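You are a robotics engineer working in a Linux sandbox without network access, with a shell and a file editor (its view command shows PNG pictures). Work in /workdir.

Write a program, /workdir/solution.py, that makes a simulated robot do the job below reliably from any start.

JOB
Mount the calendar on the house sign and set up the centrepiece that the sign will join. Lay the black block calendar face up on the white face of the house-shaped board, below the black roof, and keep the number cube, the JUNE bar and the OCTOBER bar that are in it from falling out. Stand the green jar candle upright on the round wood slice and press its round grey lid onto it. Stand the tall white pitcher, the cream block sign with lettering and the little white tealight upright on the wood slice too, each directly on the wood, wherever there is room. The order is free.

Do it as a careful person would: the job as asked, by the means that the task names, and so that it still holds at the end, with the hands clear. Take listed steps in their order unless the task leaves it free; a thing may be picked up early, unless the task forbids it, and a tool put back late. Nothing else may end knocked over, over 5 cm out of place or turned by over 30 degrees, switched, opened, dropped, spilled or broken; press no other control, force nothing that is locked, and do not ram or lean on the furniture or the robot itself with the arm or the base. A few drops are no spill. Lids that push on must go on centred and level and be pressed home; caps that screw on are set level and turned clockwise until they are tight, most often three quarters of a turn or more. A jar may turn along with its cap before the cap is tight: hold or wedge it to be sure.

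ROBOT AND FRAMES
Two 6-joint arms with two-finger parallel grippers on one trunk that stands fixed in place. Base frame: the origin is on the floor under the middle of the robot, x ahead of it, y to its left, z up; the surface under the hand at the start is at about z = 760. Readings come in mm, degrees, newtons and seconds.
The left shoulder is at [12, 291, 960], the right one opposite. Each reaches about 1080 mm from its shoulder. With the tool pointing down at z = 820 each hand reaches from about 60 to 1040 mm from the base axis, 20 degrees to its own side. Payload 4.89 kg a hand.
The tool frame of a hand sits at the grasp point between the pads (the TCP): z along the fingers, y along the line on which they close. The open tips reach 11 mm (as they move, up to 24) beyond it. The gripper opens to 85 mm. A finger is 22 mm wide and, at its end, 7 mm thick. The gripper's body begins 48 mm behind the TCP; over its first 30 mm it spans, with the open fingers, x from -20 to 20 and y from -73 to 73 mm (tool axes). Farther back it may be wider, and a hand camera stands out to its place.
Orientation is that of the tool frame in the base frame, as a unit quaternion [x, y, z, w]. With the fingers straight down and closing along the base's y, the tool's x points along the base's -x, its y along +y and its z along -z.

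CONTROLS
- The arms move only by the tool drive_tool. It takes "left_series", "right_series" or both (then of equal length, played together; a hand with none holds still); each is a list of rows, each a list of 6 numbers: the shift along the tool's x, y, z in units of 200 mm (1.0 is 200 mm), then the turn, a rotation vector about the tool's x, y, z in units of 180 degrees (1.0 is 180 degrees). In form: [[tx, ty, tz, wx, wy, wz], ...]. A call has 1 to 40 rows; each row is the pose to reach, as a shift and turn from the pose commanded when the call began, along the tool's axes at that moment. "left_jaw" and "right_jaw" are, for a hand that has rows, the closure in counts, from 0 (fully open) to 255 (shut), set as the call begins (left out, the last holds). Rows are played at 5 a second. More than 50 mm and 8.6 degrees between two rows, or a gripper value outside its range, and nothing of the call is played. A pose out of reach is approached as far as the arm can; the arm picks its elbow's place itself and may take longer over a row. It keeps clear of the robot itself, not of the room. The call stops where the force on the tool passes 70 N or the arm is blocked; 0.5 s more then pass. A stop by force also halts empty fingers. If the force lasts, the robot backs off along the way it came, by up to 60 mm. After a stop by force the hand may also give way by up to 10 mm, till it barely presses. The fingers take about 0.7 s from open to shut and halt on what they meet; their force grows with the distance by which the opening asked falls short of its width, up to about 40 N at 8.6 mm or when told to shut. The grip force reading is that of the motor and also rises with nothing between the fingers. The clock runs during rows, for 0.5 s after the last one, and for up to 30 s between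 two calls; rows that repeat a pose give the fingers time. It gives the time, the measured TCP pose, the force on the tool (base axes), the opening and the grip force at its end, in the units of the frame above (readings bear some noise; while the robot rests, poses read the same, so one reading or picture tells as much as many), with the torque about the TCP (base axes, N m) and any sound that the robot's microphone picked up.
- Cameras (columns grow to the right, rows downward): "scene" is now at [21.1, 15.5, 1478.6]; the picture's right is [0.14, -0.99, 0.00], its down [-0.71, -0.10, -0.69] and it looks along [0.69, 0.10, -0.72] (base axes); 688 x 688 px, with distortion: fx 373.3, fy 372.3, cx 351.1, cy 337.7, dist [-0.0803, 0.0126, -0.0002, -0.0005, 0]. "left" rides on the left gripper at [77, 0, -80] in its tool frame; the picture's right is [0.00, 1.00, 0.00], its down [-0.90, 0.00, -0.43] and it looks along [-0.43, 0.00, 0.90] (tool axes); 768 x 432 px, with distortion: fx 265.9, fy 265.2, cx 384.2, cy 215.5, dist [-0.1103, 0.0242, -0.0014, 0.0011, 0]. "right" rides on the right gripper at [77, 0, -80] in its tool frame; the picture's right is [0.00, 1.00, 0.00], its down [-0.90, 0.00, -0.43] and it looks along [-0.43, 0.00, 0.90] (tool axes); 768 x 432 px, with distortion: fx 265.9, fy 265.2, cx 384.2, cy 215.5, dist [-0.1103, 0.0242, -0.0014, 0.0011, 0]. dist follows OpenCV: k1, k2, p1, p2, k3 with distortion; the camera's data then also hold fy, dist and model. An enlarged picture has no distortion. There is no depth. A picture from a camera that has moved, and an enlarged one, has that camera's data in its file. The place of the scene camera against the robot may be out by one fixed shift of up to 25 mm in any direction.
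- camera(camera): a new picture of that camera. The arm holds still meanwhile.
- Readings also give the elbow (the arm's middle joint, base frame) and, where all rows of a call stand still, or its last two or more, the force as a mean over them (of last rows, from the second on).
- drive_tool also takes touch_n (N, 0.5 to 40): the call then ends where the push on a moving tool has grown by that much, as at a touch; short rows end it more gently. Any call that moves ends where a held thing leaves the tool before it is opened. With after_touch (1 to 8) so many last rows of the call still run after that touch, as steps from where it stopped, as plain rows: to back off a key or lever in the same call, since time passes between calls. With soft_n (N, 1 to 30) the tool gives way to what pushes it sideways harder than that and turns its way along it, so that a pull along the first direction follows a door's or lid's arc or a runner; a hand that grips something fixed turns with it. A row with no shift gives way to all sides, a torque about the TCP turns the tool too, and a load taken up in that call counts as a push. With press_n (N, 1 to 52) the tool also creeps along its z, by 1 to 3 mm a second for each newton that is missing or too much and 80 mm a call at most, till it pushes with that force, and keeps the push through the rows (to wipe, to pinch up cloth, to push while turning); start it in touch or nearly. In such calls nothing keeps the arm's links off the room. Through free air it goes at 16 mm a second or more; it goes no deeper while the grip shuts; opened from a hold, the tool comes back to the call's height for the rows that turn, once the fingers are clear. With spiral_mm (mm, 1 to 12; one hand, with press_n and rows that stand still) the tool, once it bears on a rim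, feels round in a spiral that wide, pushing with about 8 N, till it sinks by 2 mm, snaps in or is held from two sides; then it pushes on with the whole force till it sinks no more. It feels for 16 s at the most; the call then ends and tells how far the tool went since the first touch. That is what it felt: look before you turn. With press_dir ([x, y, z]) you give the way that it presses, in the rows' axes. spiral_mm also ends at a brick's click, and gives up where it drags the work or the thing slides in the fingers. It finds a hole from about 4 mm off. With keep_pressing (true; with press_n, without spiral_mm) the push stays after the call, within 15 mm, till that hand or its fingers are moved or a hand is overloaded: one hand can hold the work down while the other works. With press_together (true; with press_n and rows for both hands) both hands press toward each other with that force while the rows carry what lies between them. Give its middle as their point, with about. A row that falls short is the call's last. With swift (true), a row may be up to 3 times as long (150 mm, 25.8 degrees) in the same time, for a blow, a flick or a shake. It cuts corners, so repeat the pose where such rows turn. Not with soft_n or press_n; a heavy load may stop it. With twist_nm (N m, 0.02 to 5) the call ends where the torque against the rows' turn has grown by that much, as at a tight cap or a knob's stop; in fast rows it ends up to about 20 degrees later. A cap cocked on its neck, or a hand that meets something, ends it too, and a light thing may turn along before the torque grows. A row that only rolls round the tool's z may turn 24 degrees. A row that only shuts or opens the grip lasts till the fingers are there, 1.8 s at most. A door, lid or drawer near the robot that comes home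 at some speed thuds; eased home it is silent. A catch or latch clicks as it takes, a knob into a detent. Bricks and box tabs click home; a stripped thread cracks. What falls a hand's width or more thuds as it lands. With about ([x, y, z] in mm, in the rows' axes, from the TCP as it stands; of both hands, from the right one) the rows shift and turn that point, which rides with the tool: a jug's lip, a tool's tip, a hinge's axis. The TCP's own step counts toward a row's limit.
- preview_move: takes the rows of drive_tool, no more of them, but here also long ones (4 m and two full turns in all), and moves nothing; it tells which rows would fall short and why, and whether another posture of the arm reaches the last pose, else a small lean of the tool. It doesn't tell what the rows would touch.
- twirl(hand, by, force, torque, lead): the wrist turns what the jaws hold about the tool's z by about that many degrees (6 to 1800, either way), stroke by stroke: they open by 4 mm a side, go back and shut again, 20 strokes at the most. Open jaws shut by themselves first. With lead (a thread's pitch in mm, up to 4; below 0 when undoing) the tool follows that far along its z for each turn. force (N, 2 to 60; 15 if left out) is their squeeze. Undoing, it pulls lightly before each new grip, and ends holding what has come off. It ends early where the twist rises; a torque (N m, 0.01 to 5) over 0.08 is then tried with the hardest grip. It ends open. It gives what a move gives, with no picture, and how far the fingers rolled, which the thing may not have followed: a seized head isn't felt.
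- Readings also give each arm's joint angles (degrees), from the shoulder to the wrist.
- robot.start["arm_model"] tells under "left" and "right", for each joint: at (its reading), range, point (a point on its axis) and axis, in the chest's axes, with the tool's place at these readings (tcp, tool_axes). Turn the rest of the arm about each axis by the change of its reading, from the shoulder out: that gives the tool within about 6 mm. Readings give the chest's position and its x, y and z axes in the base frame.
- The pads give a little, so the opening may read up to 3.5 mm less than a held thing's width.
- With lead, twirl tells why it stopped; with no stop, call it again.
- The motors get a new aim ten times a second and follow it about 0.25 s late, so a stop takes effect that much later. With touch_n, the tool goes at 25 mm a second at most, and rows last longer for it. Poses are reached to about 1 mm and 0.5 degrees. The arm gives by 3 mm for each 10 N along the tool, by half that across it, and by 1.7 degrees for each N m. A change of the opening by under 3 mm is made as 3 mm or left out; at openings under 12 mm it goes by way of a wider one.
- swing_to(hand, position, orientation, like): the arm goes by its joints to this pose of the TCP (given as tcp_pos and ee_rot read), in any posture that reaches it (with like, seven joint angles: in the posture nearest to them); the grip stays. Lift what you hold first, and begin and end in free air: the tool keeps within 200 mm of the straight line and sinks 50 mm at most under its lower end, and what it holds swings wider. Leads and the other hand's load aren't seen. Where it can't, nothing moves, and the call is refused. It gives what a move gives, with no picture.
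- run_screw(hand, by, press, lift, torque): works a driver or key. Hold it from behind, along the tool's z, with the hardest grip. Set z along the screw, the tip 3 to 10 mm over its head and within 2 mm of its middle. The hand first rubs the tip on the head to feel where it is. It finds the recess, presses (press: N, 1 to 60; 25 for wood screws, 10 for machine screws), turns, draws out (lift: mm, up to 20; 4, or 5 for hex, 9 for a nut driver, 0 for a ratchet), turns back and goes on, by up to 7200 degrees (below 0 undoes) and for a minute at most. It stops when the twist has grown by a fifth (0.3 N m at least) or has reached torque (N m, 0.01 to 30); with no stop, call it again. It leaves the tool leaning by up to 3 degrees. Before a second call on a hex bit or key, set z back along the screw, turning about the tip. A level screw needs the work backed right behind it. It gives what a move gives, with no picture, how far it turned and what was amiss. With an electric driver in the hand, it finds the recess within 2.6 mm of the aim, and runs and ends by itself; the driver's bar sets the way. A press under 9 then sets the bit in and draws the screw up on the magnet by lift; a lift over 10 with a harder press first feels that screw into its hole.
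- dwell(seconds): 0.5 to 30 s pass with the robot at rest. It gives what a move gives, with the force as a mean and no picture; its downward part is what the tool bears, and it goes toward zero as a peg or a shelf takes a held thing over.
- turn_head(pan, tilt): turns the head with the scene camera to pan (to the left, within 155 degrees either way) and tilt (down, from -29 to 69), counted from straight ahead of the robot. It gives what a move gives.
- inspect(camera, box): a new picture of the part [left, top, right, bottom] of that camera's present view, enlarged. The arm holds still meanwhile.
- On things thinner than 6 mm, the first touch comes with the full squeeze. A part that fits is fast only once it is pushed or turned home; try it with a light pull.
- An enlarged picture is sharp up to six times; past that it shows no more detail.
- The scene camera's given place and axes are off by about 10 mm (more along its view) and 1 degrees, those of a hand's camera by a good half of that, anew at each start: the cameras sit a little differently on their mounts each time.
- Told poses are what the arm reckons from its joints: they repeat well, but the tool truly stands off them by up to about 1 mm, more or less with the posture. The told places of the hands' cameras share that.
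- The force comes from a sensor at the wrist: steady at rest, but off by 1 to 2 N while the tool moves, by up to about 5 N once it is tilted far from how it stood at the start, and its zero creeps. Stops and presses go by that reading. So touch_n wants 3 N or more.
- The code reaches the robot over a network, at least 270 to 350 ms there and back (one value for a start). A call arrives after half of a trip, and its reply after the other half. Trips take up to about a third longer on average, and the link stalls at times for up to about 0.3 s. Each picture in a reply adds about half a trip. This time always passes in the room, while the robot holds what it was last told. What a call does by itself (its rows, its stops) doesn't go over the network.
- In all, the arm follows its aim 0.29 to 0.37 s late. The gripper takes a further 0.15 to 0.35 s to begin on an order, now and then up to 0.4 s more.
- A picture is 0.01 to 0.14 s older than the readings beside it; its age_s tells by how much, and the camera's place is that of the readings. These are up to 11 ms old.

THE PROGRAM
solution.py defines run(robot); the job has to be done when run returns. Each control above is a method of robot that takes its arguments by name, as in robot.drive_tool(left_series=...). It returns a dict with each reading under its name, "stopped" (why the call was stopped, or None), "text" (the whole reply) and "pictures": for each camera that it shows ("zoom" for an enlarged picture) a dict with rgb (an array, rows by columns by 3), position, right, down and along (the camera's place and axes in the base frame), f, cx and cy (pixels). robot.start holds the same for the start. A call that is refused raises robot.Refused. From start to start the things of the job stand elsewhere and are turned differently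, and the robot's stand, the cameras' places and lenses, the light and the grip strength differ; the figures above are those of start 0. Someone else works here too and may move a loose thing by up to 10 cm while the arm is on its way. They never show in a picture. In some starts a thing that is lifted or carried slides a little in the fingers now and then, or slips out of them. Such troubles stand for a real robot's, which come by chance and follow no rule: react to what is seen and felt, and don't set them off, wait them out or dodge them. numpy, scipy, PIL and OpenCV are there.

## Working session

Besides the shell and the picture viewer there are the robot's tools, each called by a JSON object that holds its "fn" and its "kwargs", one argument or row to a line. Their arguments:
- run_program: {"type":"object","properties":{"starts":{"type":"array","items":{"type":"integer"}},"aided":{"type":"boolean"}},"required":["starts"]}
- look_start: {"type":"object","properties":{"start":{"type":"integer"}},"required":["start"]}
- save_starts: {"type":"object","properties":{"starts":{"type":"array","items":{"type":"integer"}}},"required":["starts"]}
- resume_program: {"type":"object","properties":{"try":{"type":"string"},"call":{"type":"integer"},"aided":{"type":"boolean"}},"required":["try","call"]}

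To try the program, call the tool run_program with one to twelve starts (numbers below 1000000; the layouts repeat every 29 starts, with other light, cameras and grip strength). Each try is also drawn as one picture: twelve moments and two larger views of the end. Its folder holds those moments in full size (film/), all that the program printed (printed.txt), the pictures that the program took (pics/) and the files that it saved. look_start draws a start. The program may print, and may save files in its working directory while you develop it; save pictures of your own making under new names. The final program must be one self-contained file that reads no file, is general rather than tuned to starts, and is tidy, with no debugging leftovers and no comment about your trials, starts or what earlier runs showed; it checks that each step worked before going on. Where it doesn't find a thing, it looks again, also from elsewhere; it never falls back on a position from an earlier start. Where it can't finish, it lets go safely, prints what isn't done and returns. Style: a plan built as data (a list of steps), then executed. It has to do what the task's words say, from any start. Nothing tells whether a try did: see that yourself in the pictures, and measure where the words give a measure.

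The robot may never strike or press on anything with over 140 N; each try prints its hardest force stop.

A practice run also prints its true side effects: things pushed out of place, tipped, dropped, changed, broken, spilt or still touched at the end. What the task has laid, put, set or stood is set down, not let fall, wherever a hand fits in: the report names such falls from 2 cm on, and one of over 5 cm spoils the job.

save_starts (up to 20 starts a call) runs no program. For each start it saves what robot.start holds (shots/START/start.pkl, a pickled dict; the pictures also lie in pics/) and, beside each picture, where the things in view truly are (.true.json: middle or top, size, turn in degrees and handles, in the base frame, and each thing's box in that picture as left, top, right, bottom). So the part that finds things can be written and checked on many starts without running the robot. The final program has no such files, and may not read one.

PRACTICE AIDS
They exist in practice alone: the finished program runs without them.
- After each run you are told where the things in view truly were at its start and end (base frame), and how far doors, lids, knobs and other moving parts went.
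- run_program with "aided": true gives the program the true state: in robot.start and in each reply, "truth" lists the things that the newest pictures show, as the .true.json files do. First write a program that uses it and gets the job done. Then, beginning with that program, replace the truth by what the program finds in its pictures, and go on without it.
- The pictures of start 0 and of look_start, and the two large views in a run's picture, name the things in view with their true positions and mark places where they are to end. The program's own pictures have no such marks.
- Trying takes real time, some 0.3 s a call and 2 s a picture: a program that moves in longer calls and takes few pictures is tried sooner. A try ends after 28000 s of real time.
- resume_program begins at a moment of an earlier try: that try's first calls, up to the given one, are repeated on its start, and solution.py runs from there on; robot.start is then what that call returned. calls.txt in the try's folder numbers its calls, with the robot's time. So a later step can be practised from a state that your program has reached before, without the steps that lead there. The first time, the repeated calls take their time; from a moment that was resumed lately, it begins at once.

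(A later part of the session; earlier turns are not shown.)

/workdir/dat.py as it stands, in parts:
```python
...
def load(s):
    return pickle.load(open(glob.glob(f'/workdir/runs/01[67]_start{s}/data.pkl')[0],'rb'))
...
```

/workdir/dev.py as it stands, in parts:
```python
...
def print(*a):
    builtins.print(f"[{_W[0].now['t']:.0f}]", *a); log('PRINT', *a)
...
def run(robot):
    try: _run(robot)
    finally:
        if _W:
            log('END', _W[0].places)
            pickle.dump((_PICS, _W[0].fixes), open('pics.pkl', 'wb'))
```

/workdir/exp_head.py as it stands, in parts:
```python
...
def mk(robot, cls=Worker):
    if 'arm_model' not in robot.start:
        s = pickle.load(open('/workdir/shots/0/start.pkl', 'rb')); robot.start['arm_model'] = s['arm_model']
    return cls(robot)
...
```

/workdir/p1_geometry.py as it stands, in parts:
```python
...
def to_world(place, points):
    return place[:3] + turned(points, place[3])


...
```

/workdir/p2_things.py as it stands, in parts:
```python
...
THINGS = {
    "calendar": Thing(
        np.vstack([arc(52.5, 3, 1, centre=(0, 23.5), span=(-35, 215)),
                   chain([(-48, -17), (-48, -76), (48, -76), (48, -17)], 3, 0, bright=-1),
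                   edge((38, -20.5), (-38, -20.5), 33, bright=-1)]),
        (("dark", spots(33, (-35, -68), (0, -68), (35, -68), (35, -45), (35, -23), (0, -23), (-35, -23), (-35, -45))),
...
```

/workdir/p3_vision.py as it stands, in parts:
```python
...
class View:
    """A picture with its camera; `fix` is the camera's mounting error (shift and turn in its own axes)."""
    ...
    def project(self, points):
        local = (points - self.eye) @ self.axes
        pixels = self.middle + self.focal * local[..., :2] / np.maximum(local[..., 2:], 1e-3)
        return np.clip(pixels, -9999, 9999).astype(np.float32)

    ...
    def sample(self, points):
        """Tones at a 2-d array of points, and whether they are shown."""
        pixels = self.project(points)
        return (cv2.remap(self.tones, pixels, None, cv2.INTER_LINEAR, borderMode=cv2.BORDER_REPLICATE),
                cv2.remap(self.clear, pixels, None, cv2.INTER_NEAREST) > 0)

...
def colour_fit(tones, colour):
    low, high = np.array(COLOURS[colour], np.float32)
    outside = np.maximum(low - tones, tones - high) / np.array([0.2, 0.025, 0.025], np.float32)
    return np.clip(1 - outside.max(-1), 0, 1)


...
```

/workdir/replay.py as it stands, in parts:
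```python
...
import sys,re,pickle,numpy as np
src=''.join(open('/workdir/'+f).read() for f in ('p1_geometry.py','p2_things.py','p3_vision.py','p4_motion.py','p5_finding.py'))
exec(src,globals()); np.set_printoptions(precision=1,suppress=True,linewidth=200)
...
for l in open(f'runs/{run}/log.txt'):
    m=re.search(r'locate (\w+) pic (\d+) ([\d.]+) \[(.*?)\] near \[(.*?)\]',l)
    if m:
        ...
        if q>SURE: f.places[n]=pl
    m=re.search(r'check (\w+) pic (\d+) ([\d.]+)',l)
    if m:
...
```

View /tmp/m.png

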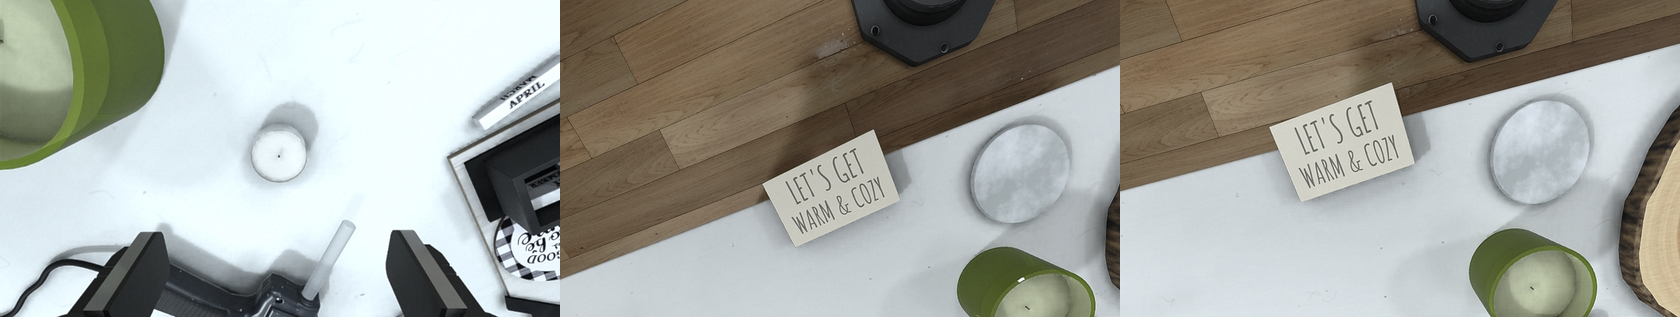

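```bash
cd /workdir && cat > /tmp/t8.py <<'EOF'
import sys,re,pickle,glob,numpy as np
src=''.join(open('/workdir/'+f).read() for f in ('p1_geometry.py','p2_things.py','p3_vision.py'))
exec(src,globals()); np.set_printoptions(precision=3,suppress=True,linewidth=200)
arr=lambda s:np.array([float(x) for x in s.split()])
import collections; R=collections.defaultdict(list)
for d in sorted(glob.glob('/workdir/runs/0[12][890]_start*/pics.pkl')):
    P,F=pickle.load(open(d,'rb')); pl={}
    for l in open(d.replace('pics.pkl','log.txt')):
        m=re.search(r'locate (\w+) pic (\d+) ([\d.]+) \[(.*?)\]',l); c=re.search(r'check (\w+) pic (\d+) ([\d.]+)',l)
        if m and float(m[3])>0.6: pl[m[1]]=arr(m[4]); n,k=m[1],int(m[2])
        elif c: n,k=c[1],int(c[2])
        else: continue
        if n in('jar',) or k>80: continue
        _,h,p=P[k-1]; v=View(p,F[h])
        for col,pts in THINGS[n].colours:
            t,s=v.sample(to_world(pl[n],pts)[None]); px=v.project(to_world(pl[n],pts)).astype(int)[s[0]]
            if len(px): R[n,col].append((colour_fit(t,col)[s].mean(),*np.median(t[s],0),(v.rgb.max(2)>=252).mean(),*np.median(v.rgb[px[:,1],px[:,0]],0),d[14:26],k,h,bool(c)))
for key,v in R.items():
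    a=np.array([x[:5] for x in v]); print(key,len(v),'fit pct',np.percentile(a[:,0],[0,5,50]),'tones min',a[:,1:4].min(0),'max',a[:,1:4].max(0))
    for x in sorted(v)[:3]:
        if x[0]<0.75: print('     ',np.array(x[:5]),[int(y) for y in x[5:8]],x[8:])
EOF
python /tmp/t8.py; grep -h -A0 "touch_n.*stopped in" runs/019_start*/log.txt runs/020_start20[2357]/log.txt | sed -E 's/.*touch_n.: ([0-9.]+)\} . \[ *[0-9.-]+ +[0-9.-]+ +([0-9.]+) +[0-9.-]+ +([0-9.-]+).* w([0-9.]+) .*/w\4 z\2 tilt\3 n\1/' | sort | cut -c1-32 | paste - - - -
```

```text
--	--	--	--
--	--	--	--
--	--	--	--
--	--	--	--
--	--	--	--
--	--	--	--
--	--	--	--
--	--	--	--
--	--	--	--
--	--	--	--
--	--	--	--
--	--	--	--
--	--	--	--
--	--	w0.0 z907.6 tilt0.1 n4	w0.0 z907.8 tilt-0.2 n4
w0.0 z907.9 tilt-0. n4	w0.0 z907.9 tilt-0. n4	w0.0 z908.1 tilt0.1 n4	w0.0 z908.2 tilt0. n4
w0.0 z908.4 tilt-0. n4	w0.0 z908.6 tilt0.1 n4	w24.8 z843.4 tilt0.1 n3.69999999	w24.8 z843.5 tilt0.2 n3.91
w24.8 z844.4 tilt-0.1 n3.7	w24.8 z849.4 tilt-0.1 n3.77	w24.8 z854. tilt0.1 n4.05	w24.9 z843.1 tilt-0. n4.60999999
w24.9 z844.1 tilt0.1 n3.56	w24.9 z844.3 tilt0.2 n3.98	w37.5 z810.9 tilt-0.2 n3.21	w37.5 z811.1 tilt-0. n3.0
w37.6 z811.4 tilt-0.1 n3.63	w37.6 z811.7 tilt0.1 n3.84	w37.6 z812.5 tilt0.2 n3.84	w37.7 z810.8 tilt0.1 n3.21
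w38.0 z810.9 tilt0.3 n4.05	w38.1 z811.5 tilt-0.2 n4.26	w4.3 z885.1 tilt0.1 n7.13	w4.5 z874.3 tilt0. n7.55
w4.8 z873.8 tilt0.1 n7.27	w5.3 z874.7 tilt-0.1 n6.99	w5.3 z874.7 tilt0.3 n7.83	w5.5 z1030.8 tilt0.1 n5.86999999
w5.7 z1031.3 tilt-0.1 n5.52	w5.9 z1030.1 tilt0. n5.59	w5.9 z1031.1 tilt0.2 n5.38	w51.5 z795.1 tilt-0. n5.59
w51.5 z796.2 tilt10.1 n4.05	w51.5 z797.9 tilt19.9 n3.77	w51.5 z817.4 tilt25.1 n3.21	w51.5 z818.1 tilt25.2 n5.52
w51.5 z830.9 tilt0.1 n3.0	w51.6 z797.3 tilt20.3 n3.4899999	w51.6 z797.9 tilt30.1 n4.47	w51.6 z802.3 tilt10.2 n3.84
w51.6 z817.6 tilt25.1 n3.84	w6.0 z1005.2 tilt0. n5.73	w6.0 z1006.2 tilt0.3 n6.08	w6.0 z1029.5 tilt-0.2 n5.17
w6.0 z1029.6 tilt-0. n5.31000000	w6.1 z1030.2 tilt0.2 n5.44999999	w6.1 z1030.2 tilt0.2 n5.93999999	w6.3 z874.7 tilt-0. n7.339999999
w6.4 z874.7 tilt0. n7.34	w6.4 z874.9 tilt0. n7.8299999999	w75.9 z799.4 tilt20.3 n3.63	w76.4 z791.9 tilt20. n6.01
w76.5 z812. tilt19.9 n5.44999999			Traceback (most recent call last):
  File "/tmp/t8.py", line 16, in <module>
    t,s=v.sample(to_world(pl[n],pts)[None]); px=v.project(to_world(pl[n],pts)).astype(int)[s[0]]
                          ~~^^^
KeyError: 'calendar'
```

```bash
cd /workdir && ls && cat build.sh && wc -l p*.py dev.py && cat p1_geometry.py p2_things.py
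```

```text
D.pkl
__pycache__
build.sh
collect.py.txt
dat.py
dev.py
exp1.py
exp2.py
exp_head.py
grid.py
lg.sh
lib.py
mont.py
p1_geometry.py
p2_things.py
p3_vision.py
p4_motion.py
p5_finding.py
p6_handling.py
p7_plan.py
pics
pics.py
plan_sim.py
replay.py
runs
shots
sol_v1_dev.py
solution.py
start0
tr.py
vis.py
#!/bin/bash
# ./build.sh [extra dev file appended]
cd /workdir; cat p1_geometry.py p2_things.py p3_vision.py p4_motion.py p5_finding.py p6_handling.py p7_plan.py "$@" > solution.py
  162 p1_geometry.py
  139 p2_things.py
  182 p3_vision.py
  117 p4_motion.py
  141 p5_finding.py
  283 p6_handling.py
   75 p7_plan.py
    7 pics.py
   38 plan_sim.py
   57 dev.py
 1201 total
"""Lays the block calendar on the house sign and sets up the centrepiece on the wood slice.

The head camera points out where things are; the hand cameras, calibrated at the start, measure them.
A hand pose is [x, y, z, heading, tilt, lean] and a thing's place is [x, y, z of its foot, yaw], in mm and degrees.
"""
from collections import Counter
from dataclasses import dataclass
from functools import cached_property
from itertools import product
from typing import Callable

import cv2
import numpy as np
from scipy.optimize import least_squares
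from scipy.spatial.transform import Rotation

TABLE = 760.0
OPEN = 85.0
SIDE = {"left": 1, "right": -1}
UP = np.array([0.0, 0.0, 1.0])
FINGERS_DOWN = np.diag([-1.0, 1.0, -1.0])
HAND_CAMERA = np.array([77.0, 0.0, -80.0])
WORK_AREA = np.array([[370.0, -780.0], [1170.0, 740.0]])


class Trouble(Exception):
    """Something did not go as planned; the step may be tried again."""


class Blocked(Trouble):
    """The step cannot be done as things stand; other steps may change that."""


# ---------------------------------------------------------------- geometry

def wrap(angle, period=360.0):
    return (angle + period / 2) % period - period / 2


def direction(angle):
    a = np.radians(angle)
    return np.stack([np.cos(a), np.sin(a), np.zeros_like(a)], -1)


def bearing(vector):
    return np.degrees(np.arctan2(vector[..., 1], vector[..., 0]))


def turned(points, angle):
    return Rotation.from_euler("z", angle, degrees=True).apply(np.array(points, float))


def to_world(place, points):
    return place[:3] + turned(points, place[3])


def apart(a, b):
    return float(np.hypot(a[0] - b[0], a[1] - b[1]))


def tool_axes(pose):
    angles = np.asarray(pose)[..., 3:] * [1, -1, 1]
    return Rotation.from_euler("ZYX", angles, degrees=True).as_matrix() @ FINGERS_DOWN


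def raised(pose, height):
    return pose + [0, 0, height, 0, 0, 0]


def at_height(pose, z):
    return raised(pose, z - pose[2])


def backed(pose, distance):
    """The pose drawn back along the fingers."""
    return pose - np.r_[distance * tool_axes(pose)[:, 2], 0, 0, 0]


def tip_reach(opening):
    """How far the finger tips stand out beyond the TCP."""
    return np.sqrt(57.0 ** 2 - (opening / 2 - 6) ** 2) - 33


def resample(waypoints, step, turn, ease=False):
    """Poses along the waypoints, at most a step and a turn apart. Each waypoint may hold several hands' poses."""
    poses = [np.asarray(waypoints[0], float)]
    for a, b in zip(waypoints, waypoints[1:]):
        shift = np.linalg.norm((b - a)[..., :3], axis=-1).max()
        twist = np.abs((b - a)[..., 3:]).sum(-1).max()
        count = max(shift / step, twist / turn, 0.5)
        shares = np.linspace(0, 1, int(np.ceil(count * (1.5 if ease else 1))) + 1)[1:]
        poses += [a + (b - a) * (s * s * (3 - 2 * s) if ease else s) for s in shares]
    return np.array(poses)


def gap(across, above):
    """Signed distance from an upright cylinder, from the gaps to its side and to its top."""
    return np.where((across > 0) & (above > 0), np.hypot(across, above), np.maximum(across, above))


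def hand_balls(opening):
    """Balls (x, y, z, radius) in tool axes that cover the hand; the first eight are the finger tips."""
    half, tip = opening / 2, tip_reach(opening)
    balls = [(x, s * (half + 3), z, 5) for x, s, z in product((-7, 7), (-1, 1), (tip - 4, tip - 16))]
    for s in (-1, 1):
        balls += [(0, s * (half + 8), tip - 34, 15), (0, s * (half / 2 + 35), tip - 55, 17), (0, s * 54, -78, 18)]
    balls += [(0, 0, -68, 22), (85, 0, -96, 21), (-44, 0, -98, 21)]
    return np.array(balls + [(0, 0, z, 43) for z in (-120, -160, -200, -242, -275)], float)


class Arm:
    """Closed-form posture of one arm, to tell what it reaches and what it would brush."""

    def __init__(self, model, chest):
        point, axis = np.array(model["point"]) + chest, np.array(model["axis"])
        left = axis[1]
        hand = np.array(model["tcp"]) + chest - point[5]
        self.base = point[0]
        self.upper_offset, self.fore_offset, self.hand_offset = (point[[1, 3, 5]] - self.base) @ left
        self.upper = np.linalg.norm(np.cross(point[3] - point[1], left))
        self.fore = np.linalg.norm(point[4] - point[3])
        self.wrist = abs(hand @ axis[5])
        self.tool = abs(hand @ axis[6])

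    def outward(self, point):
        """The heading at which the wrist is in the middle of its range over this point."""
        d = np.asarray(point)[..., :2] - self.base[:2]
        return bearing(d) - np.degrees(np.arcsin(np.clip(self.hand_offset / np.linalg.norm(d, axis=-1), -1, 1)))

    def unwound(self, pose):
        middle = self.outward(pose)
        return np.r_[pose[:3], middle + wrap(pose[3] - middle), pose[4:]]

    def posture(self, poses, opening):
        """For each pose: whether it is in easy reach, and balls that cover the hand and the arm."""
        poses = np.atleast_2d(poses)
        axes = tool_axes(poses)
        knuckle = poses[:, :3] - self.tool * axes[:, :, 2]
        heading = self.outward(knuckle)
        out, left = direction(heading), direction(heading + 90)
        link = np.cross(axes[:, :, 2], left)
        link /= np.linalg.norm(link, axis=1, keepdims=True)
        wrist = knuckle - self.wrist * link
        far, high = ((wrist - self.base) * out).sum(1), wrist[:, 2] - self.base[2]
        span = np.hypot(far, high)
        spread = (span ** 2 + self.upper ** 2 - self.fore ** 2) / (2 * span * self.upper)
        lift = np.arctan2(high, far) + np.arccos(np.clip(spread, -1, 1))
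        elbow = self.base + self.upper * (out * np.cos(lift)[:, None] + UP * np.sin(lift)[:, None])
        roll = np.degrees(np.arccos(np.clip(-(axes[:, :, 0] * link).sum(1), -1, 1)))
        reached = (span < self.upper + self.fore - 8) & (far > 150) & (roll < 163) & (abs(poses[:, 3] - heading) < 180)
        fore_end = wrist + (self.fore_offset - self.hand_offset) * left
        links = [(self.base + self.upper_offset * left, elbow + self.upper_offset * left, 60, 8),
                 (elbow + self.fore_offset * left, fore_end, 50, 10),
                 (fore_end + 0.3 * (fore_end - wrist), wrist, 46, 5),
                 (wrist - 30 * link, knuckle, 46, 4)]
        hand = hand_balls(opening)
        centres = [poses[:, None, :3] + np.einsum("nij,kj->nki", axes, hand[:, :3])]
        centres += [np.linspace(a, b, count, axis=1) for a, b, _, count in links]
        radii = np.concatenate([hand[:, 3]] + [np.full(count, radius) for _, _, radius, count in links])
        return reached, np.concatenate(centres, 1), radii


# ---------------------------------------------------------------- the things

def edge(start, end, top, near=None, bright=0):
    """Outline points with the thing on their left: x, y, z, z where seen from outside, normal, inner brightness."""
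    start, end = np.array(start, float), np.array(end, float)
    count = max(2, int(np.linalg.norm(end - start) / 3))
    xy = np.linspace(start, end, 2 * count + 1)[1::2]
    return np.c_[xy, np.tile([top, top if near is None else near, bearing(end - start) - 90, bright], (count, 1))]


def chain(corners, *heights, **look):
    return np.vstack([edge(a, b, *heights, **look) for a, b in zip(corners, corners[1:])])


def arc(radius, top, near=None, bright=0, centre=(0, 0), span=(0, 360)):
    count = max(48, int(np.radians(span[1] - span[0]) * radius / 3))
    angles = np.linspace(*span, 2 * count + 1)[1::2]
    heights = np.tile([top, top if near is None else near], (count, 1))
    return np.c_[centre + radius * direction(angles)[:, :2], heights, angles, np.full(count, bright)]


def ring(radius, z, count=12, centre=(0, 0)):
    return radius * direction(np.arange(count) * 360.0 / count) + [*centre, z]


def spots(z, *xy):
    return np.array([(x, y, z) for x, y in xy], float)


@dataclass(frozen=True)
class Thing:
    outline: np.ndarray
    colours: tuple      # (colour, points that show it)
    body: tuple         # upright cylinders: x, y, radius, height
    period: float = 0   # the turn after which it looks the same; 0 if it is round
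    sure: float = 0.6   # the match that tells it from other things

    @property
    def height(self):
        return max(part[3] for part in self.body)

    @property
    def radius(self):
        return np.hypot(*self.outline[:, :2].T).max()


SLICE_RIM = (166, 170, 172, 169, 165, 163, 161, 160, 163, 161, 159, 157, 154, 156, 158, 164, 168, 168,
             165, 165, 162, 166, 168, 169, 164, 160, 157, 153, 154, 158, 162, 162, 162, 161, 160, 165)
THINGS = {
    "calendar": Thing(
        np.vstack([arc(52.5, 3, 1, centre=(0, 23.5), span=(-35, 215)),
                   chain([(-48, -17), (-48, -76), (48, -76), (48, -17)], 3, 0, bright=-1),
                   edge((38, -20.5), (-38, -20.5), 33, bright=-1)]),
        (("dark", spots(33, (-35, -68), (0, -68), (35, -68), (35, -45), (35, -23), (0, -23), (-35, -23), (-35, -45))),
         ("pale", ring(36, 3, centre=(0, 23.5))[:7])),
        ((-18, -46, 33, 34), (18, -46, 33, 34), (0, 23.5, 53, 3)), 360, 0.45),
    "house": Thing(
        np.vstack([chain([(-56.5, 72), (-56.5, -78.5), (56.5, -78.5), (56.5, 72)], 5, bright=1),
                   chain([(57, 79), (0, 134.5), (-57, 79)], 8, bright=1),
                   chain([(30, 127), (0, 156), (-62, 96)], 8, bright=-1)]),
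        (("dark", spots(8, *[(s * x, 145 - x) for s in (-1, 1) for x in (5, 20, 35, 50)], (39, 140))),
         ("pale", spots(5, (-30, 90), (0, 115), (30, 90)))),
        ((0, -25, 75, 5), (0, 75, 75, 8)), 360, 0.45),
    "slice": Thing(
        chain([SLICE_RIM[k % 36] * direction(10.0 * k)[:2] for k in range(37)], 25, bright=1),
        (("sapwood", ring(146, 25, 36)),),
        ((0, 0, 174, 25),), 360, 0.45),
    "jar": Thing(
        np.vstack([arc(50, 88), arc(46, 88)]),
        (("green", ring(48, 88, 24)),),
        ((0, 0, 51, 88),)),
    "lid": Thing(
        arc(50.5, 12, 8),
        (("grey", np.vstack([ring(20, 14), ring(40, 14)])),),
        ((0, 0, 51, 14),)),
    "sign": Thing(
        chain([(-62.5, -12.5), (62.5, -12.5), (62.5, 12.5), (-62.5, 12.5), (-62.5, -12.5)], 75),
        (("cream", spots(75, *product(range(-55, 56, 22), (-7, 7)))),),
        tuple((x, 0, 16, 75) for x in (-52, -31, -10, 10, 31, 52)), 180, 0.72),
    "tealight": Thing(
        arc(19, 17),
        (("wax", ring(11, 16, 8)),),
        ((0, 0, 19, 20),)),
    "pitcher": Thing(
        np.vstack([arc(47, 255, span=(-25, 205)),
                   chain([(-40, -25), (-27, -42), (-7, -60)], 257), chain([(7, -60), (27, -42), (40, -25)], 257),
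                   edge((6, 64), (6, 94), 205), edge((-6, 94), (-6, 64), 205)]),
        (("enamel", ring(44, 255, 16)),),
        ((0, 0, 62, 110), (0, 0, 56, 180), (0, 0, 49, 260), (0, -45, 20, 260), (0, 65, 16, 240), (0, 90, 16, 240)),
        360),
}


def body(name, place):
    """The thing's cylinders in the base frame: x, y, z of the top, radius."""
    parts = np.array(THINGS[name].body, float)
    return np.c_[to_world(place, parts[:, [0, 1, 3]]), parts[:, 2]]


def spare_room(name, place, obstacles):
    parts = body(name, place)
    across = np.linalg.norm(parts[:, None, :2] - obstacles[:, :2], axis=-1) - obstacles[:, 3] - parts[:, 3:]
    return float(gap(across, place[2] - obstacles[:, 2]).min())


@dataclass(frozen=True)
class Grip:
    pose: tuple      # of the hand, in the thing's own frame
    wide: float      # the opening to go in and out with
    squeeze: float   # the opening asked for
    width: float     # what lies between the pads

    def pose_at(self, place):
        return np.r_[to_world(place, self.pose[:3]), place[3] + self.pose[3], self.pose[4:]]

    def place_of(self, pose):
        yaw = pose[3] - self.pose[3]
        return np.r_[pose[:3] - turned(self.pose[:3], yaw), yaw]


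def pinch(x, y, tips, heading, tilt, wide, squeeze, width):
    """The grip with the ends of the pads on both sides of (x, y) and their lowest corner at the height `tips`."""
    reach, (cos, sin, _) = tip_reach(width), direction(float(tilt))
    tcp = [x, y, tips + reach * cos + 11 * abs(sin)] - direction(float(heading)) * (reach - 10) * sin
    return Grip((*tcp, heading, tilt, 0), wide, squeeze, width)


GRIPS = {
    "calendar": [pinch(0, -46, 9, heading, tilt, wide, 0, width)
                 for heading, wide, width in ((0, 72, 51), (180, 72, 51), (90, OPEN, 76), (-90, OPEN, 76))
                 for tilt in (-40, -30, -20, 0, 10, 20, 25, 30, 35, 40)],
    "jar": [pinch(0, 48 * side, 65.5, 0, 0, 30, 0, 5) for side in (-1, 1)],
    "sign": [pinch(0, 0, tips, heading, tilt, 46, 0, 25) for tips, heading, tilt in product((35, 53), (0, 180), (0, 15))],
    "tealight": [pinch(0, 0, 4, 0, tilt, 54, 32, 38) for tilt in (0, 15, 30)],
    "pitcher": [Grip((45 * side, 0, 245, 90 * way, 0, 6 * side * way), 40, 0, 7)
                for side, way in product((-1, 1), repeat=2)],
}
```

```bash
cd /workdir && cat p3_vision.py p4_motion.py
```

```text
# ---------------------------------------------------------------- seeing

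class View:
    """A picture with its camera; `fix` is the camera's mounting error (shift and turn in its own axes)."""

    def __init__(self, picture, fix=np.zeros(6), on_hand=True):
        told = Rotation.from_matrix(np.column_stack([picture["right"], picture["down"], picture["along"]]))
        self.axes = (told * Rotation.from_rotvec(fix[3:], degrees=True)).as_matrix()
        self.eye = np.asarray(picture["position"], float) + told.apply(fix[:3])
        self.focal, self.middle = picture["f"], np.array([picture["cx"], picture["cy"]]) - 0.5
        self.rgb = picture["rgb"]
        rows, columns = np.indices(self.rgb.shape[:2])
        right, down = (columns - self.middle[0]) / self.focal, (rows - self.middle[1]) / self.focal
        past_fingers = (down < 0.155) | ((abs(right) < 0.29) & (down < 0.6))
        self.clear = (past_fingers | (not on_hand)).astype(np.uint8)

    def rays(self, pixels):
        rays = np.c_[(pixels - self.middle) / self.focal, np.ones(len(pixels))]
        return rays / np.linalg.norm(rays, axis=1, keepdims=True)

    def project(self, points):
        local = (points - self.eye) @ self.axes
        pixels = self.middle + self.focal * local[..., :2] / np.maximum(local[..., 2:], 1e-3)
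        return np.clip(pixels, -9999, 9999).astype(np.float32)

    def hide(self, cylinders):
        for x, y, top, radius in cylinders:
            rims = np.vstack([ring(radius, z, 16, (x, y)) for z in (TABLE, top)])
            cv2.fillConvexPoly(self.clear, cv2.convexHull(self.project(rims).astype(np.int32)), 0)

    @cached_property
    def tones(self):
        """Log brightness, redness and yellowness, each counted from the white of the table."""
        rgb = np.log(cv2.GaussianBlur(self.rgb.astype(np.float32), (0, 0), 0.8) + 15)
        tones = rgb @ np.array([[1 / 3, 1, 0.5], [1 / 3, -1, 0.5], [1 / 3, 0, -1]], np.float32)
        some = tones[::4, ::4].reshape(-1, 3)
        some = some[some[:, 0] > np.percentile(some[:, 0], 60)]
        some = some[some[:, 2] < np.percentile(some[:, 2], 10) + 0.05]
        return tones - np.median(some, axis=0)

    def sample(self, points):
        """Tones at a 2-d array of points, and whether they are shown."""
        pixels = self.project(points)
        return (cv2.remap(self.tones, pixels, None, cv2.INTER_LINEAR, borderMode=cv2.BORDER_REPLICATE),
                cv2.remap(self.clear, pixels, None, cv2.INTER_NEAREST) > 0)

    def plane(self, xs, ys, z):
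        return self.sample(np.stack(np.meshgrid(xs, ys, [z], indexing="ij"), -1)[:, :, 0])


TONE_WEIGHTS = np.array([1.0, 1.5, 1.5], np.float32)
COLOURS = {  # lowest and highest brightness, redness and yellowness
    "dark": ((-9, -0.2, -0.25), (-0.85, 0.2, 0.25)),
    "pale": ((-0.5, -0.06, -0.07), (9, 0.06, 0.11)),
    "grey": ((-0.7, -0.05, -0.06), (0.1, -0.005, -0.005)),
    "wax": ((-0.5, 0.0, 0.01), (9, 0.035, 0.05)),
    "enamel": ((-0.6, 0.005, 0.025), (9, 0.045, 0.07)),
    "cream": ((-0.5, 0.015, 0.062), (9, 0.065, 0.15)),
    "green": ((-1.6, -0.4, 0.22), (0, -0.02, 2)),
    "sapwood": ((-0.8, 0.07, 0.18), (0.1, 0.2, 0.4)),
}


def colour_fit(tones, colour):
    low, high = np.array(COLOURS[colour], np.float32)
    outside = np.maximum(low - tones, tones - high) / np.array([0.2, 0.025, 0.025], np.float32)
    return np.clip(1 - outside.max(-1), 0, 1)


def edge_field(tones, shown):
    """Each pixel's edge direction as a complex number of twice its angle, of length near 1 on any clear edge."""
    dx, dy = (cv2.Sobel(tones * TONE_WEIGHTS, cv2.CV_32F, *order) / 8 for order in ((0, 1), (1, 0)))
    power = (dx * dx + dy * dy).sum(-1)
    floor = 0.005 ** 2 + 3 * np.percentile(power[shown], 35)
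    field = np.stack([(dx * dx - dy * dy).sum(-1), 2 * (dx * dy).sum(-1)], -1) * (shown / (power + floor))[..., None]
    return cv2.GaussianBlur(field.astype(np.float32), (0, 0), 0.9).view(np.complex64)[..., 0]


def candidates(view, thing, area, foot, count, cell=2.0):
    """The places in the area where the thing's outline and colours fit best."""
    pad = int(thing.radius / cell) + 2
    xs, ys = (np.arange(low - pad * cell, high + pad * cell, cell) for low, high in area.T)
    size = len(xs) - 2 * pad, len(ys) - 2 * pad
    planes = {z: view.plane(xs, ys, foot + z) for z in {*thing.outline[:, 2], *(p[0, 2] for _, p in thing.colours)}}
    if not all(shown.any() for _, shown in planes.values()):
        return []
    fields = {z: edge_field(*planes[z]) for z in set(thing.outline[:, 2])}
    maps = [colour_fit(planes[p[0, 2]][0], colour) * planes[p[0, 2]][1] for colour, p in thing.colours]

    def window(image, point):
        i, j = np.rint(point[:2] / cell).astype(int) + pad
        return image[i:i + size[0], j:j + size[1]]

    best, best_yaw = np.zeros(size, np.float32), np.zeros(size)
    outline = thing.outline[::max(1, len(thing.outline) // 60)]
    for yaw in np.arange(0, thing.period or 1, 5):
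        phases = np.exp(-2j * np.radians(outline[:, 4] + yaw)).astype(np.complex64)
        score = sum(window(fields[p[2]], q) * phase
                    for p, q, phase in zip(outline, turned(outline[:, :3], yaw), phases)).real / len(outline)
        score = np.maximum(score, 0)
        for image, (_, points) in zip(maps, thing.colours):
            score *= 0.2 + 0.8 * sum(window(image, p) for p in turned(points, yaw)) / len(points)
        best_yaw[score > best] = yaw
        best = np.maximum(best, score)
    found = []
    while len(found) < count and best.max() > 0.05:
        i, j = np.unravel_index(best.argmax(), size)
        found.append((float(best[i, j]), np.array([xs[i + pad], ys[j + pad], foot, best_yaw[i, j]])))
        best[max(0, i - 6):i + 7, max(0, j - 6):j + 7] = 0
    return found


def fit(view, thing, place):
    """Moves the outline onto the picture's edges. Gives how well the thing then matches (0 to 1) and its place."""
    place, outline = np.array(place, float), thing.outline
    for reach in (6.0, 3.0, 1.8, 1.5):
        normal, points = direction(outline[:, 4] + place[3]), to_world(place, outline[:, :3])
        facing = ((view.eye - points) * normal).sum(1) > 0
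        points[facing, 2] = place[2] + outline[facing, 3]
        offsets = np.linspace(-reach, reach, 25)
        lines = points[:, None] + offsets[:, None] * normal[:, None]
        (before, _), (middle, shown), (after, _) = (view.sample(lines + side * np.cross(normal, UP)[:, None])
                                                    for side in (-1, 0, 1))
        slope = np.gradient((before + middle + after) / 3 * TONE_WEIGHTS, offsets, axis=1)
        across = np.linalg.norm(slope, axis=2) * (slope[..., 0] * outline[:, 5:] <= 0)
        along = np.linalg.norm((after - before) / 2 * TONE_WEIGHTS, axis=2)
        peaks = np.pad((across[:, 1:-1] > across[:, :-2]) & (across[:, 1:-1] >= across[:, 2:]), ((0, 0), (1, 1)))
        pick = np.arange(len(outline)), (np.sqrt(across) * peaks * np.exp(-(offsets / reach) ** 2)).argmax(1)
        shown = shown.all(1)
        found = shown & peaks[pick] & (across[pick] > 0.008)
        if found.sum() < 12:
            return 0.0, place
        wanted, normal = offsets[pick[1]][found], normal[found]
        arm = np.cross(points[found] - place[:3], normal)[:, 2] * np.pi / 180 if thing.period else np.ones(len(wanted))
        matrix, weight = np.c_[normal[:, :2], arm], np.ones(len(wanted))
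        for _ in range(8):
            change = np.linalg.solve((matrix.T * weight) @ matrix + 0.05 * np.eye(3), (matrix.T * weight) @ wanted)
            miss = wanted - matrix @ change
            weight = 1 / (1 + (4 * miss / reach) ** 2)
        place += [change[0], change[1], 0, change[2] if thing.period else 0]
    blur = max(0.8, 1.2 * np.linalg.norm(view.eye - place[:3]) / view.focal)
    across, along = across[pick][found] ** 2, along[pick][found] ** 2
    clarity = np.maximum(across - along, 0) / (across + along + 0.012 ** 2)
    match = clarity[abs(miss) < blur].sum() / max(shown.sum(), 0.6 * len(outline))
    for colour, points in thing.colours:
        tones, shown = view.sample(to_world(place, points)[None])
        match *= (colour_fit(tones, colour) * shown).sum() / max(shown.sum(), 0.5 * shown.size)
    return float(match), place


def calibrate(pictures):
    """The mounting error of a hand camera that makes rays to the same spots meet."""
    sift, spotted = cv2.SIFT_create(1500, contrastThreshold=0.02), []
    for picture in pictures:
        keys, marks = sift.detectAndCompute(cv2.cvtColor(picture["rgb"], cv2.COLOR_RGB2GRAY), None)
        spotted.append((View(picture).rays(np.array([key.pt for key in keys]) - 0.25), marks))
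    pairs = [(i, j, spotted[i][0][m.queryIdx], spotted[j][0][m.trainIdx])
             for i in range(len(pictures)) for j in range(i)
             for m, other in cv2.BFMatcher().knnMatch(spotted[i][1], spotted[j][1], k=2)
             if m.distance < 0.8 * other.distance]
    first, second, first_rays, second_rays = map(np.array, zip(*pairs))

    def meeting(fix):
        views = [View(picture, fix) for picture in pictures]
        axes, eyes = np.array([v.axes for v in views]), np.array([v.eye for v in views])
        a, b = np.einsum("nij,nj->ni", axes[first], first_rays), np.einsum("nij,nj->ni", axes[second], second_rays)
        across, base = np.cross(a, b), eyes[second] - eyes[first]
        sine = np.linalg.norm(across, axis=1) + 1e-9
        depth = (np.cross(base, b) * across).sum(1) / sine ** 2
        return (base * across).sum(1) / sine, eyes[first, 2] + depth * a[:, 2], sine

    fix = np.zeros(6)
    miss, height, sine = meeting(fix)
    likely = (abs(miss) < 30) & (abs(height - TABLE - 40) < 100) & (sine > 0.1)
    for scale in (3.0, 0.5):
        fix = least_squares(lambda f: np.r_[meeting(f)[0][likely], f[:3] / 16, f[3:] / 2], fix,
                            loss="cauchy", f_scale=scale).x
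    if (abs(meeting(fix)[0][likely]) < 1).sum() < 100:
        raise Trouble("too few spots match between the pictures")
    return fix


# ---------------------------------------------------------------- moving

class Body:
    """The robot, what it knows of the table, and moves that keep clear of what it knows."""

    def __init__(self, robot):
        self.robot, self.now = robot, robot.start
        chest = np.array(robot.start["chest position"])
        self.arms = {hand: Arm(robot.start["arm_model"][hand], chest) for hand in SIDE}
        self.places = {}
        self.at_work = None
        self.lid_fast = False

    def call(self, control, **arguments):
        try:
            reply = getattr(self.robot, control)(**arguments)
        except self.robot.Refused as refusal:
            raise Trouble(f"{control} was refused: {refusal}") from None
        heard = " ".join(line for line in reply["text"].splitlines() if line.startswith("heard"))
        if "snap" in heard or "pop" in heard:
            self.lid_fast = heard.rfind("snap") > heard.rfind("pop")
        if "left_tcp_pos" in reply:
            self.now = reply
        return reply

    def pose(self, hand):
        axes = Rotation.from_quat(self.now[hand + "_ee_rot"]).as_matrix()
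        angles = Rotation.from_matrix(axes @ FINGERS_DOWN).as_euler("ZYX", degrees=True) * [1, -1, 1]
        return self.arms[hand].unwound(np.r_[self.now[hand + "_tcp_pos"], angles])

    def force(self, hand):
        return np.array(self.now[hand + "_contact_force"])

    def opening(self, hand):
        return self.now[hand + "_gripper_width"]

    def drive(self, paths, step=45.0, turn=8.0, ease=False, rest=0, jaw=None, **options):
        """Leads each hand through its waypoints. Gives the reason if the move was stopped on the way."""
        hands = list(paths)
        waypoints = np.stack([[self.pose(hand), *paths[hand]] for hand in hands], 1)
        poses = resample(waypoints, step, turn, ease)
        poses = np.concatenate([poses, poses[[-1] * rest]])
        if jaw is not None:
            options.update({hand + "_jaw": int(round(255 * (1 - jaw / OPEN))) for hand in hands})
        while len(poses) > 1:
            count = min(40, int(np.cumprod(abs(poses[1:, :, 3] - poses[0, :, 3]).max(1) < 150).sum()))
            for k, hand in enumerate(hands):
                origin, rows = tool_axes(poses[0, k]), poses[1:count + 1, k]
                turns = Rotation.from_matrix(origin.T @ tool_axes(rows)).as_rotvec(degrees=True)
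                options[hand + "_series"] = np.c_[(rows[:, :3] - poses[0, k, :3]) @ origin / 200, turns / 180].tolist()
            stopped = self.call("drive_tool", **options)["stopped"]
            if stopped:
                return stopped
            poses = poses[count:]
        return None

    def move(self, paths, **options):
        stopped = self.drive(paths, **options)
        if stopped:
            raise Trouble(stopped)

    def settle(self, goals, within=0.7):
        """Takes out what is left of the error after a move."""
        for _ in range(3):
            if all(np.abs(self.pose(hand) - goal).max() < within for hand, goal in goals.items()):
                return
            self.move({hand: [goal] for hand, goal in goals.items()}, step=10, rest=1)

    def set_jaws(self, hands, opening):
        self.move({hand: [self.pose(hand)] for hand in hands}, jaw=opening, rest=4)

    def obstacles(self, but=None, above=TABLE):
        parts = np.vstack([np.zeros(4)] + [body(name, place) for name, place in self.places.items() if name != but])
        return parts[(parts[:, 2] > above + 4) | (parts[:, 3] == 0)]

    def clearance(self, hand, waypoints, opening, obstacles, floor=TABLE):
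        """The least room that hand and arm have along the waypoints; very negative if out of reach."""
        reached, centres, radii = self.arms[hand].posture(resample(np.atleast_2d(waypoints), 20, 8), opening)
        if not reached.all():
            return -999.0
        across = np.linalg.norm(centres[..., None, :2] - obstacles[:, :2], axis=-1) - obstacles[:, 3]
        room = (gap(across, centres[..., 2:] - obstacles[:, 2]) - radii[:, None]).min()
        return float(min(room, (centres[:, 8:, 2] - radii[8:]).min() - floor))

    def travel(self, hand, goal):
        """Takes the open, empty hand to a pose, over whatever stands in the way."""
        arm, start, obstacles = self.arms[hand], self.pose(hand), self.obstacles()
        goal = arm.unwound(goal)

        def aloft(pose, z):
            pose = at_height(pose, max(z, pose[2]))
            inward = np.r_[direction(bearing(arm.base - pose[:3])), 0, 0, 0]
            steps = [pose + inward * distance for distance in range(0, 300, 20)]
            return steps[int(arm.posture(steps, OPEN)[0].argmax())]

        routes = [[goal]] + [[aloft(start, z), aloft(goal, z), goal] for z in TABLE + np.array([150, 240, 330, 420])]
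        rooms = [self.clearance(hand, resample([start, *route], 20, 8)[1:], OPEN, obstacles) for route in routes]
        enough = min(30, max(rooms) - 1)
        if enough < -3:
            raise Trouble(f"the {hand} hand finds no free way")
        self.move({hand: next(route for route, room in zip(routes, rooms) if room >= enough)}, jaw=OPEN)

    def park(self, hand):
        spot = np.array([330, 620 * SIDE[hand], TABLE + 420])
        goal = np.r_[spot, self.arms[hand].outward(spot), 0, 0]
        if np.abs(self.pose(hand) - goal).max() > 10:
            self.travel(hand, goal)

    def park_both(self):
        for hand in SIDE:
            self.park(hand)

    def use_only(self, hand):
        self.park("left" if hand == "right" else "right")
        self.at_work = hand
```

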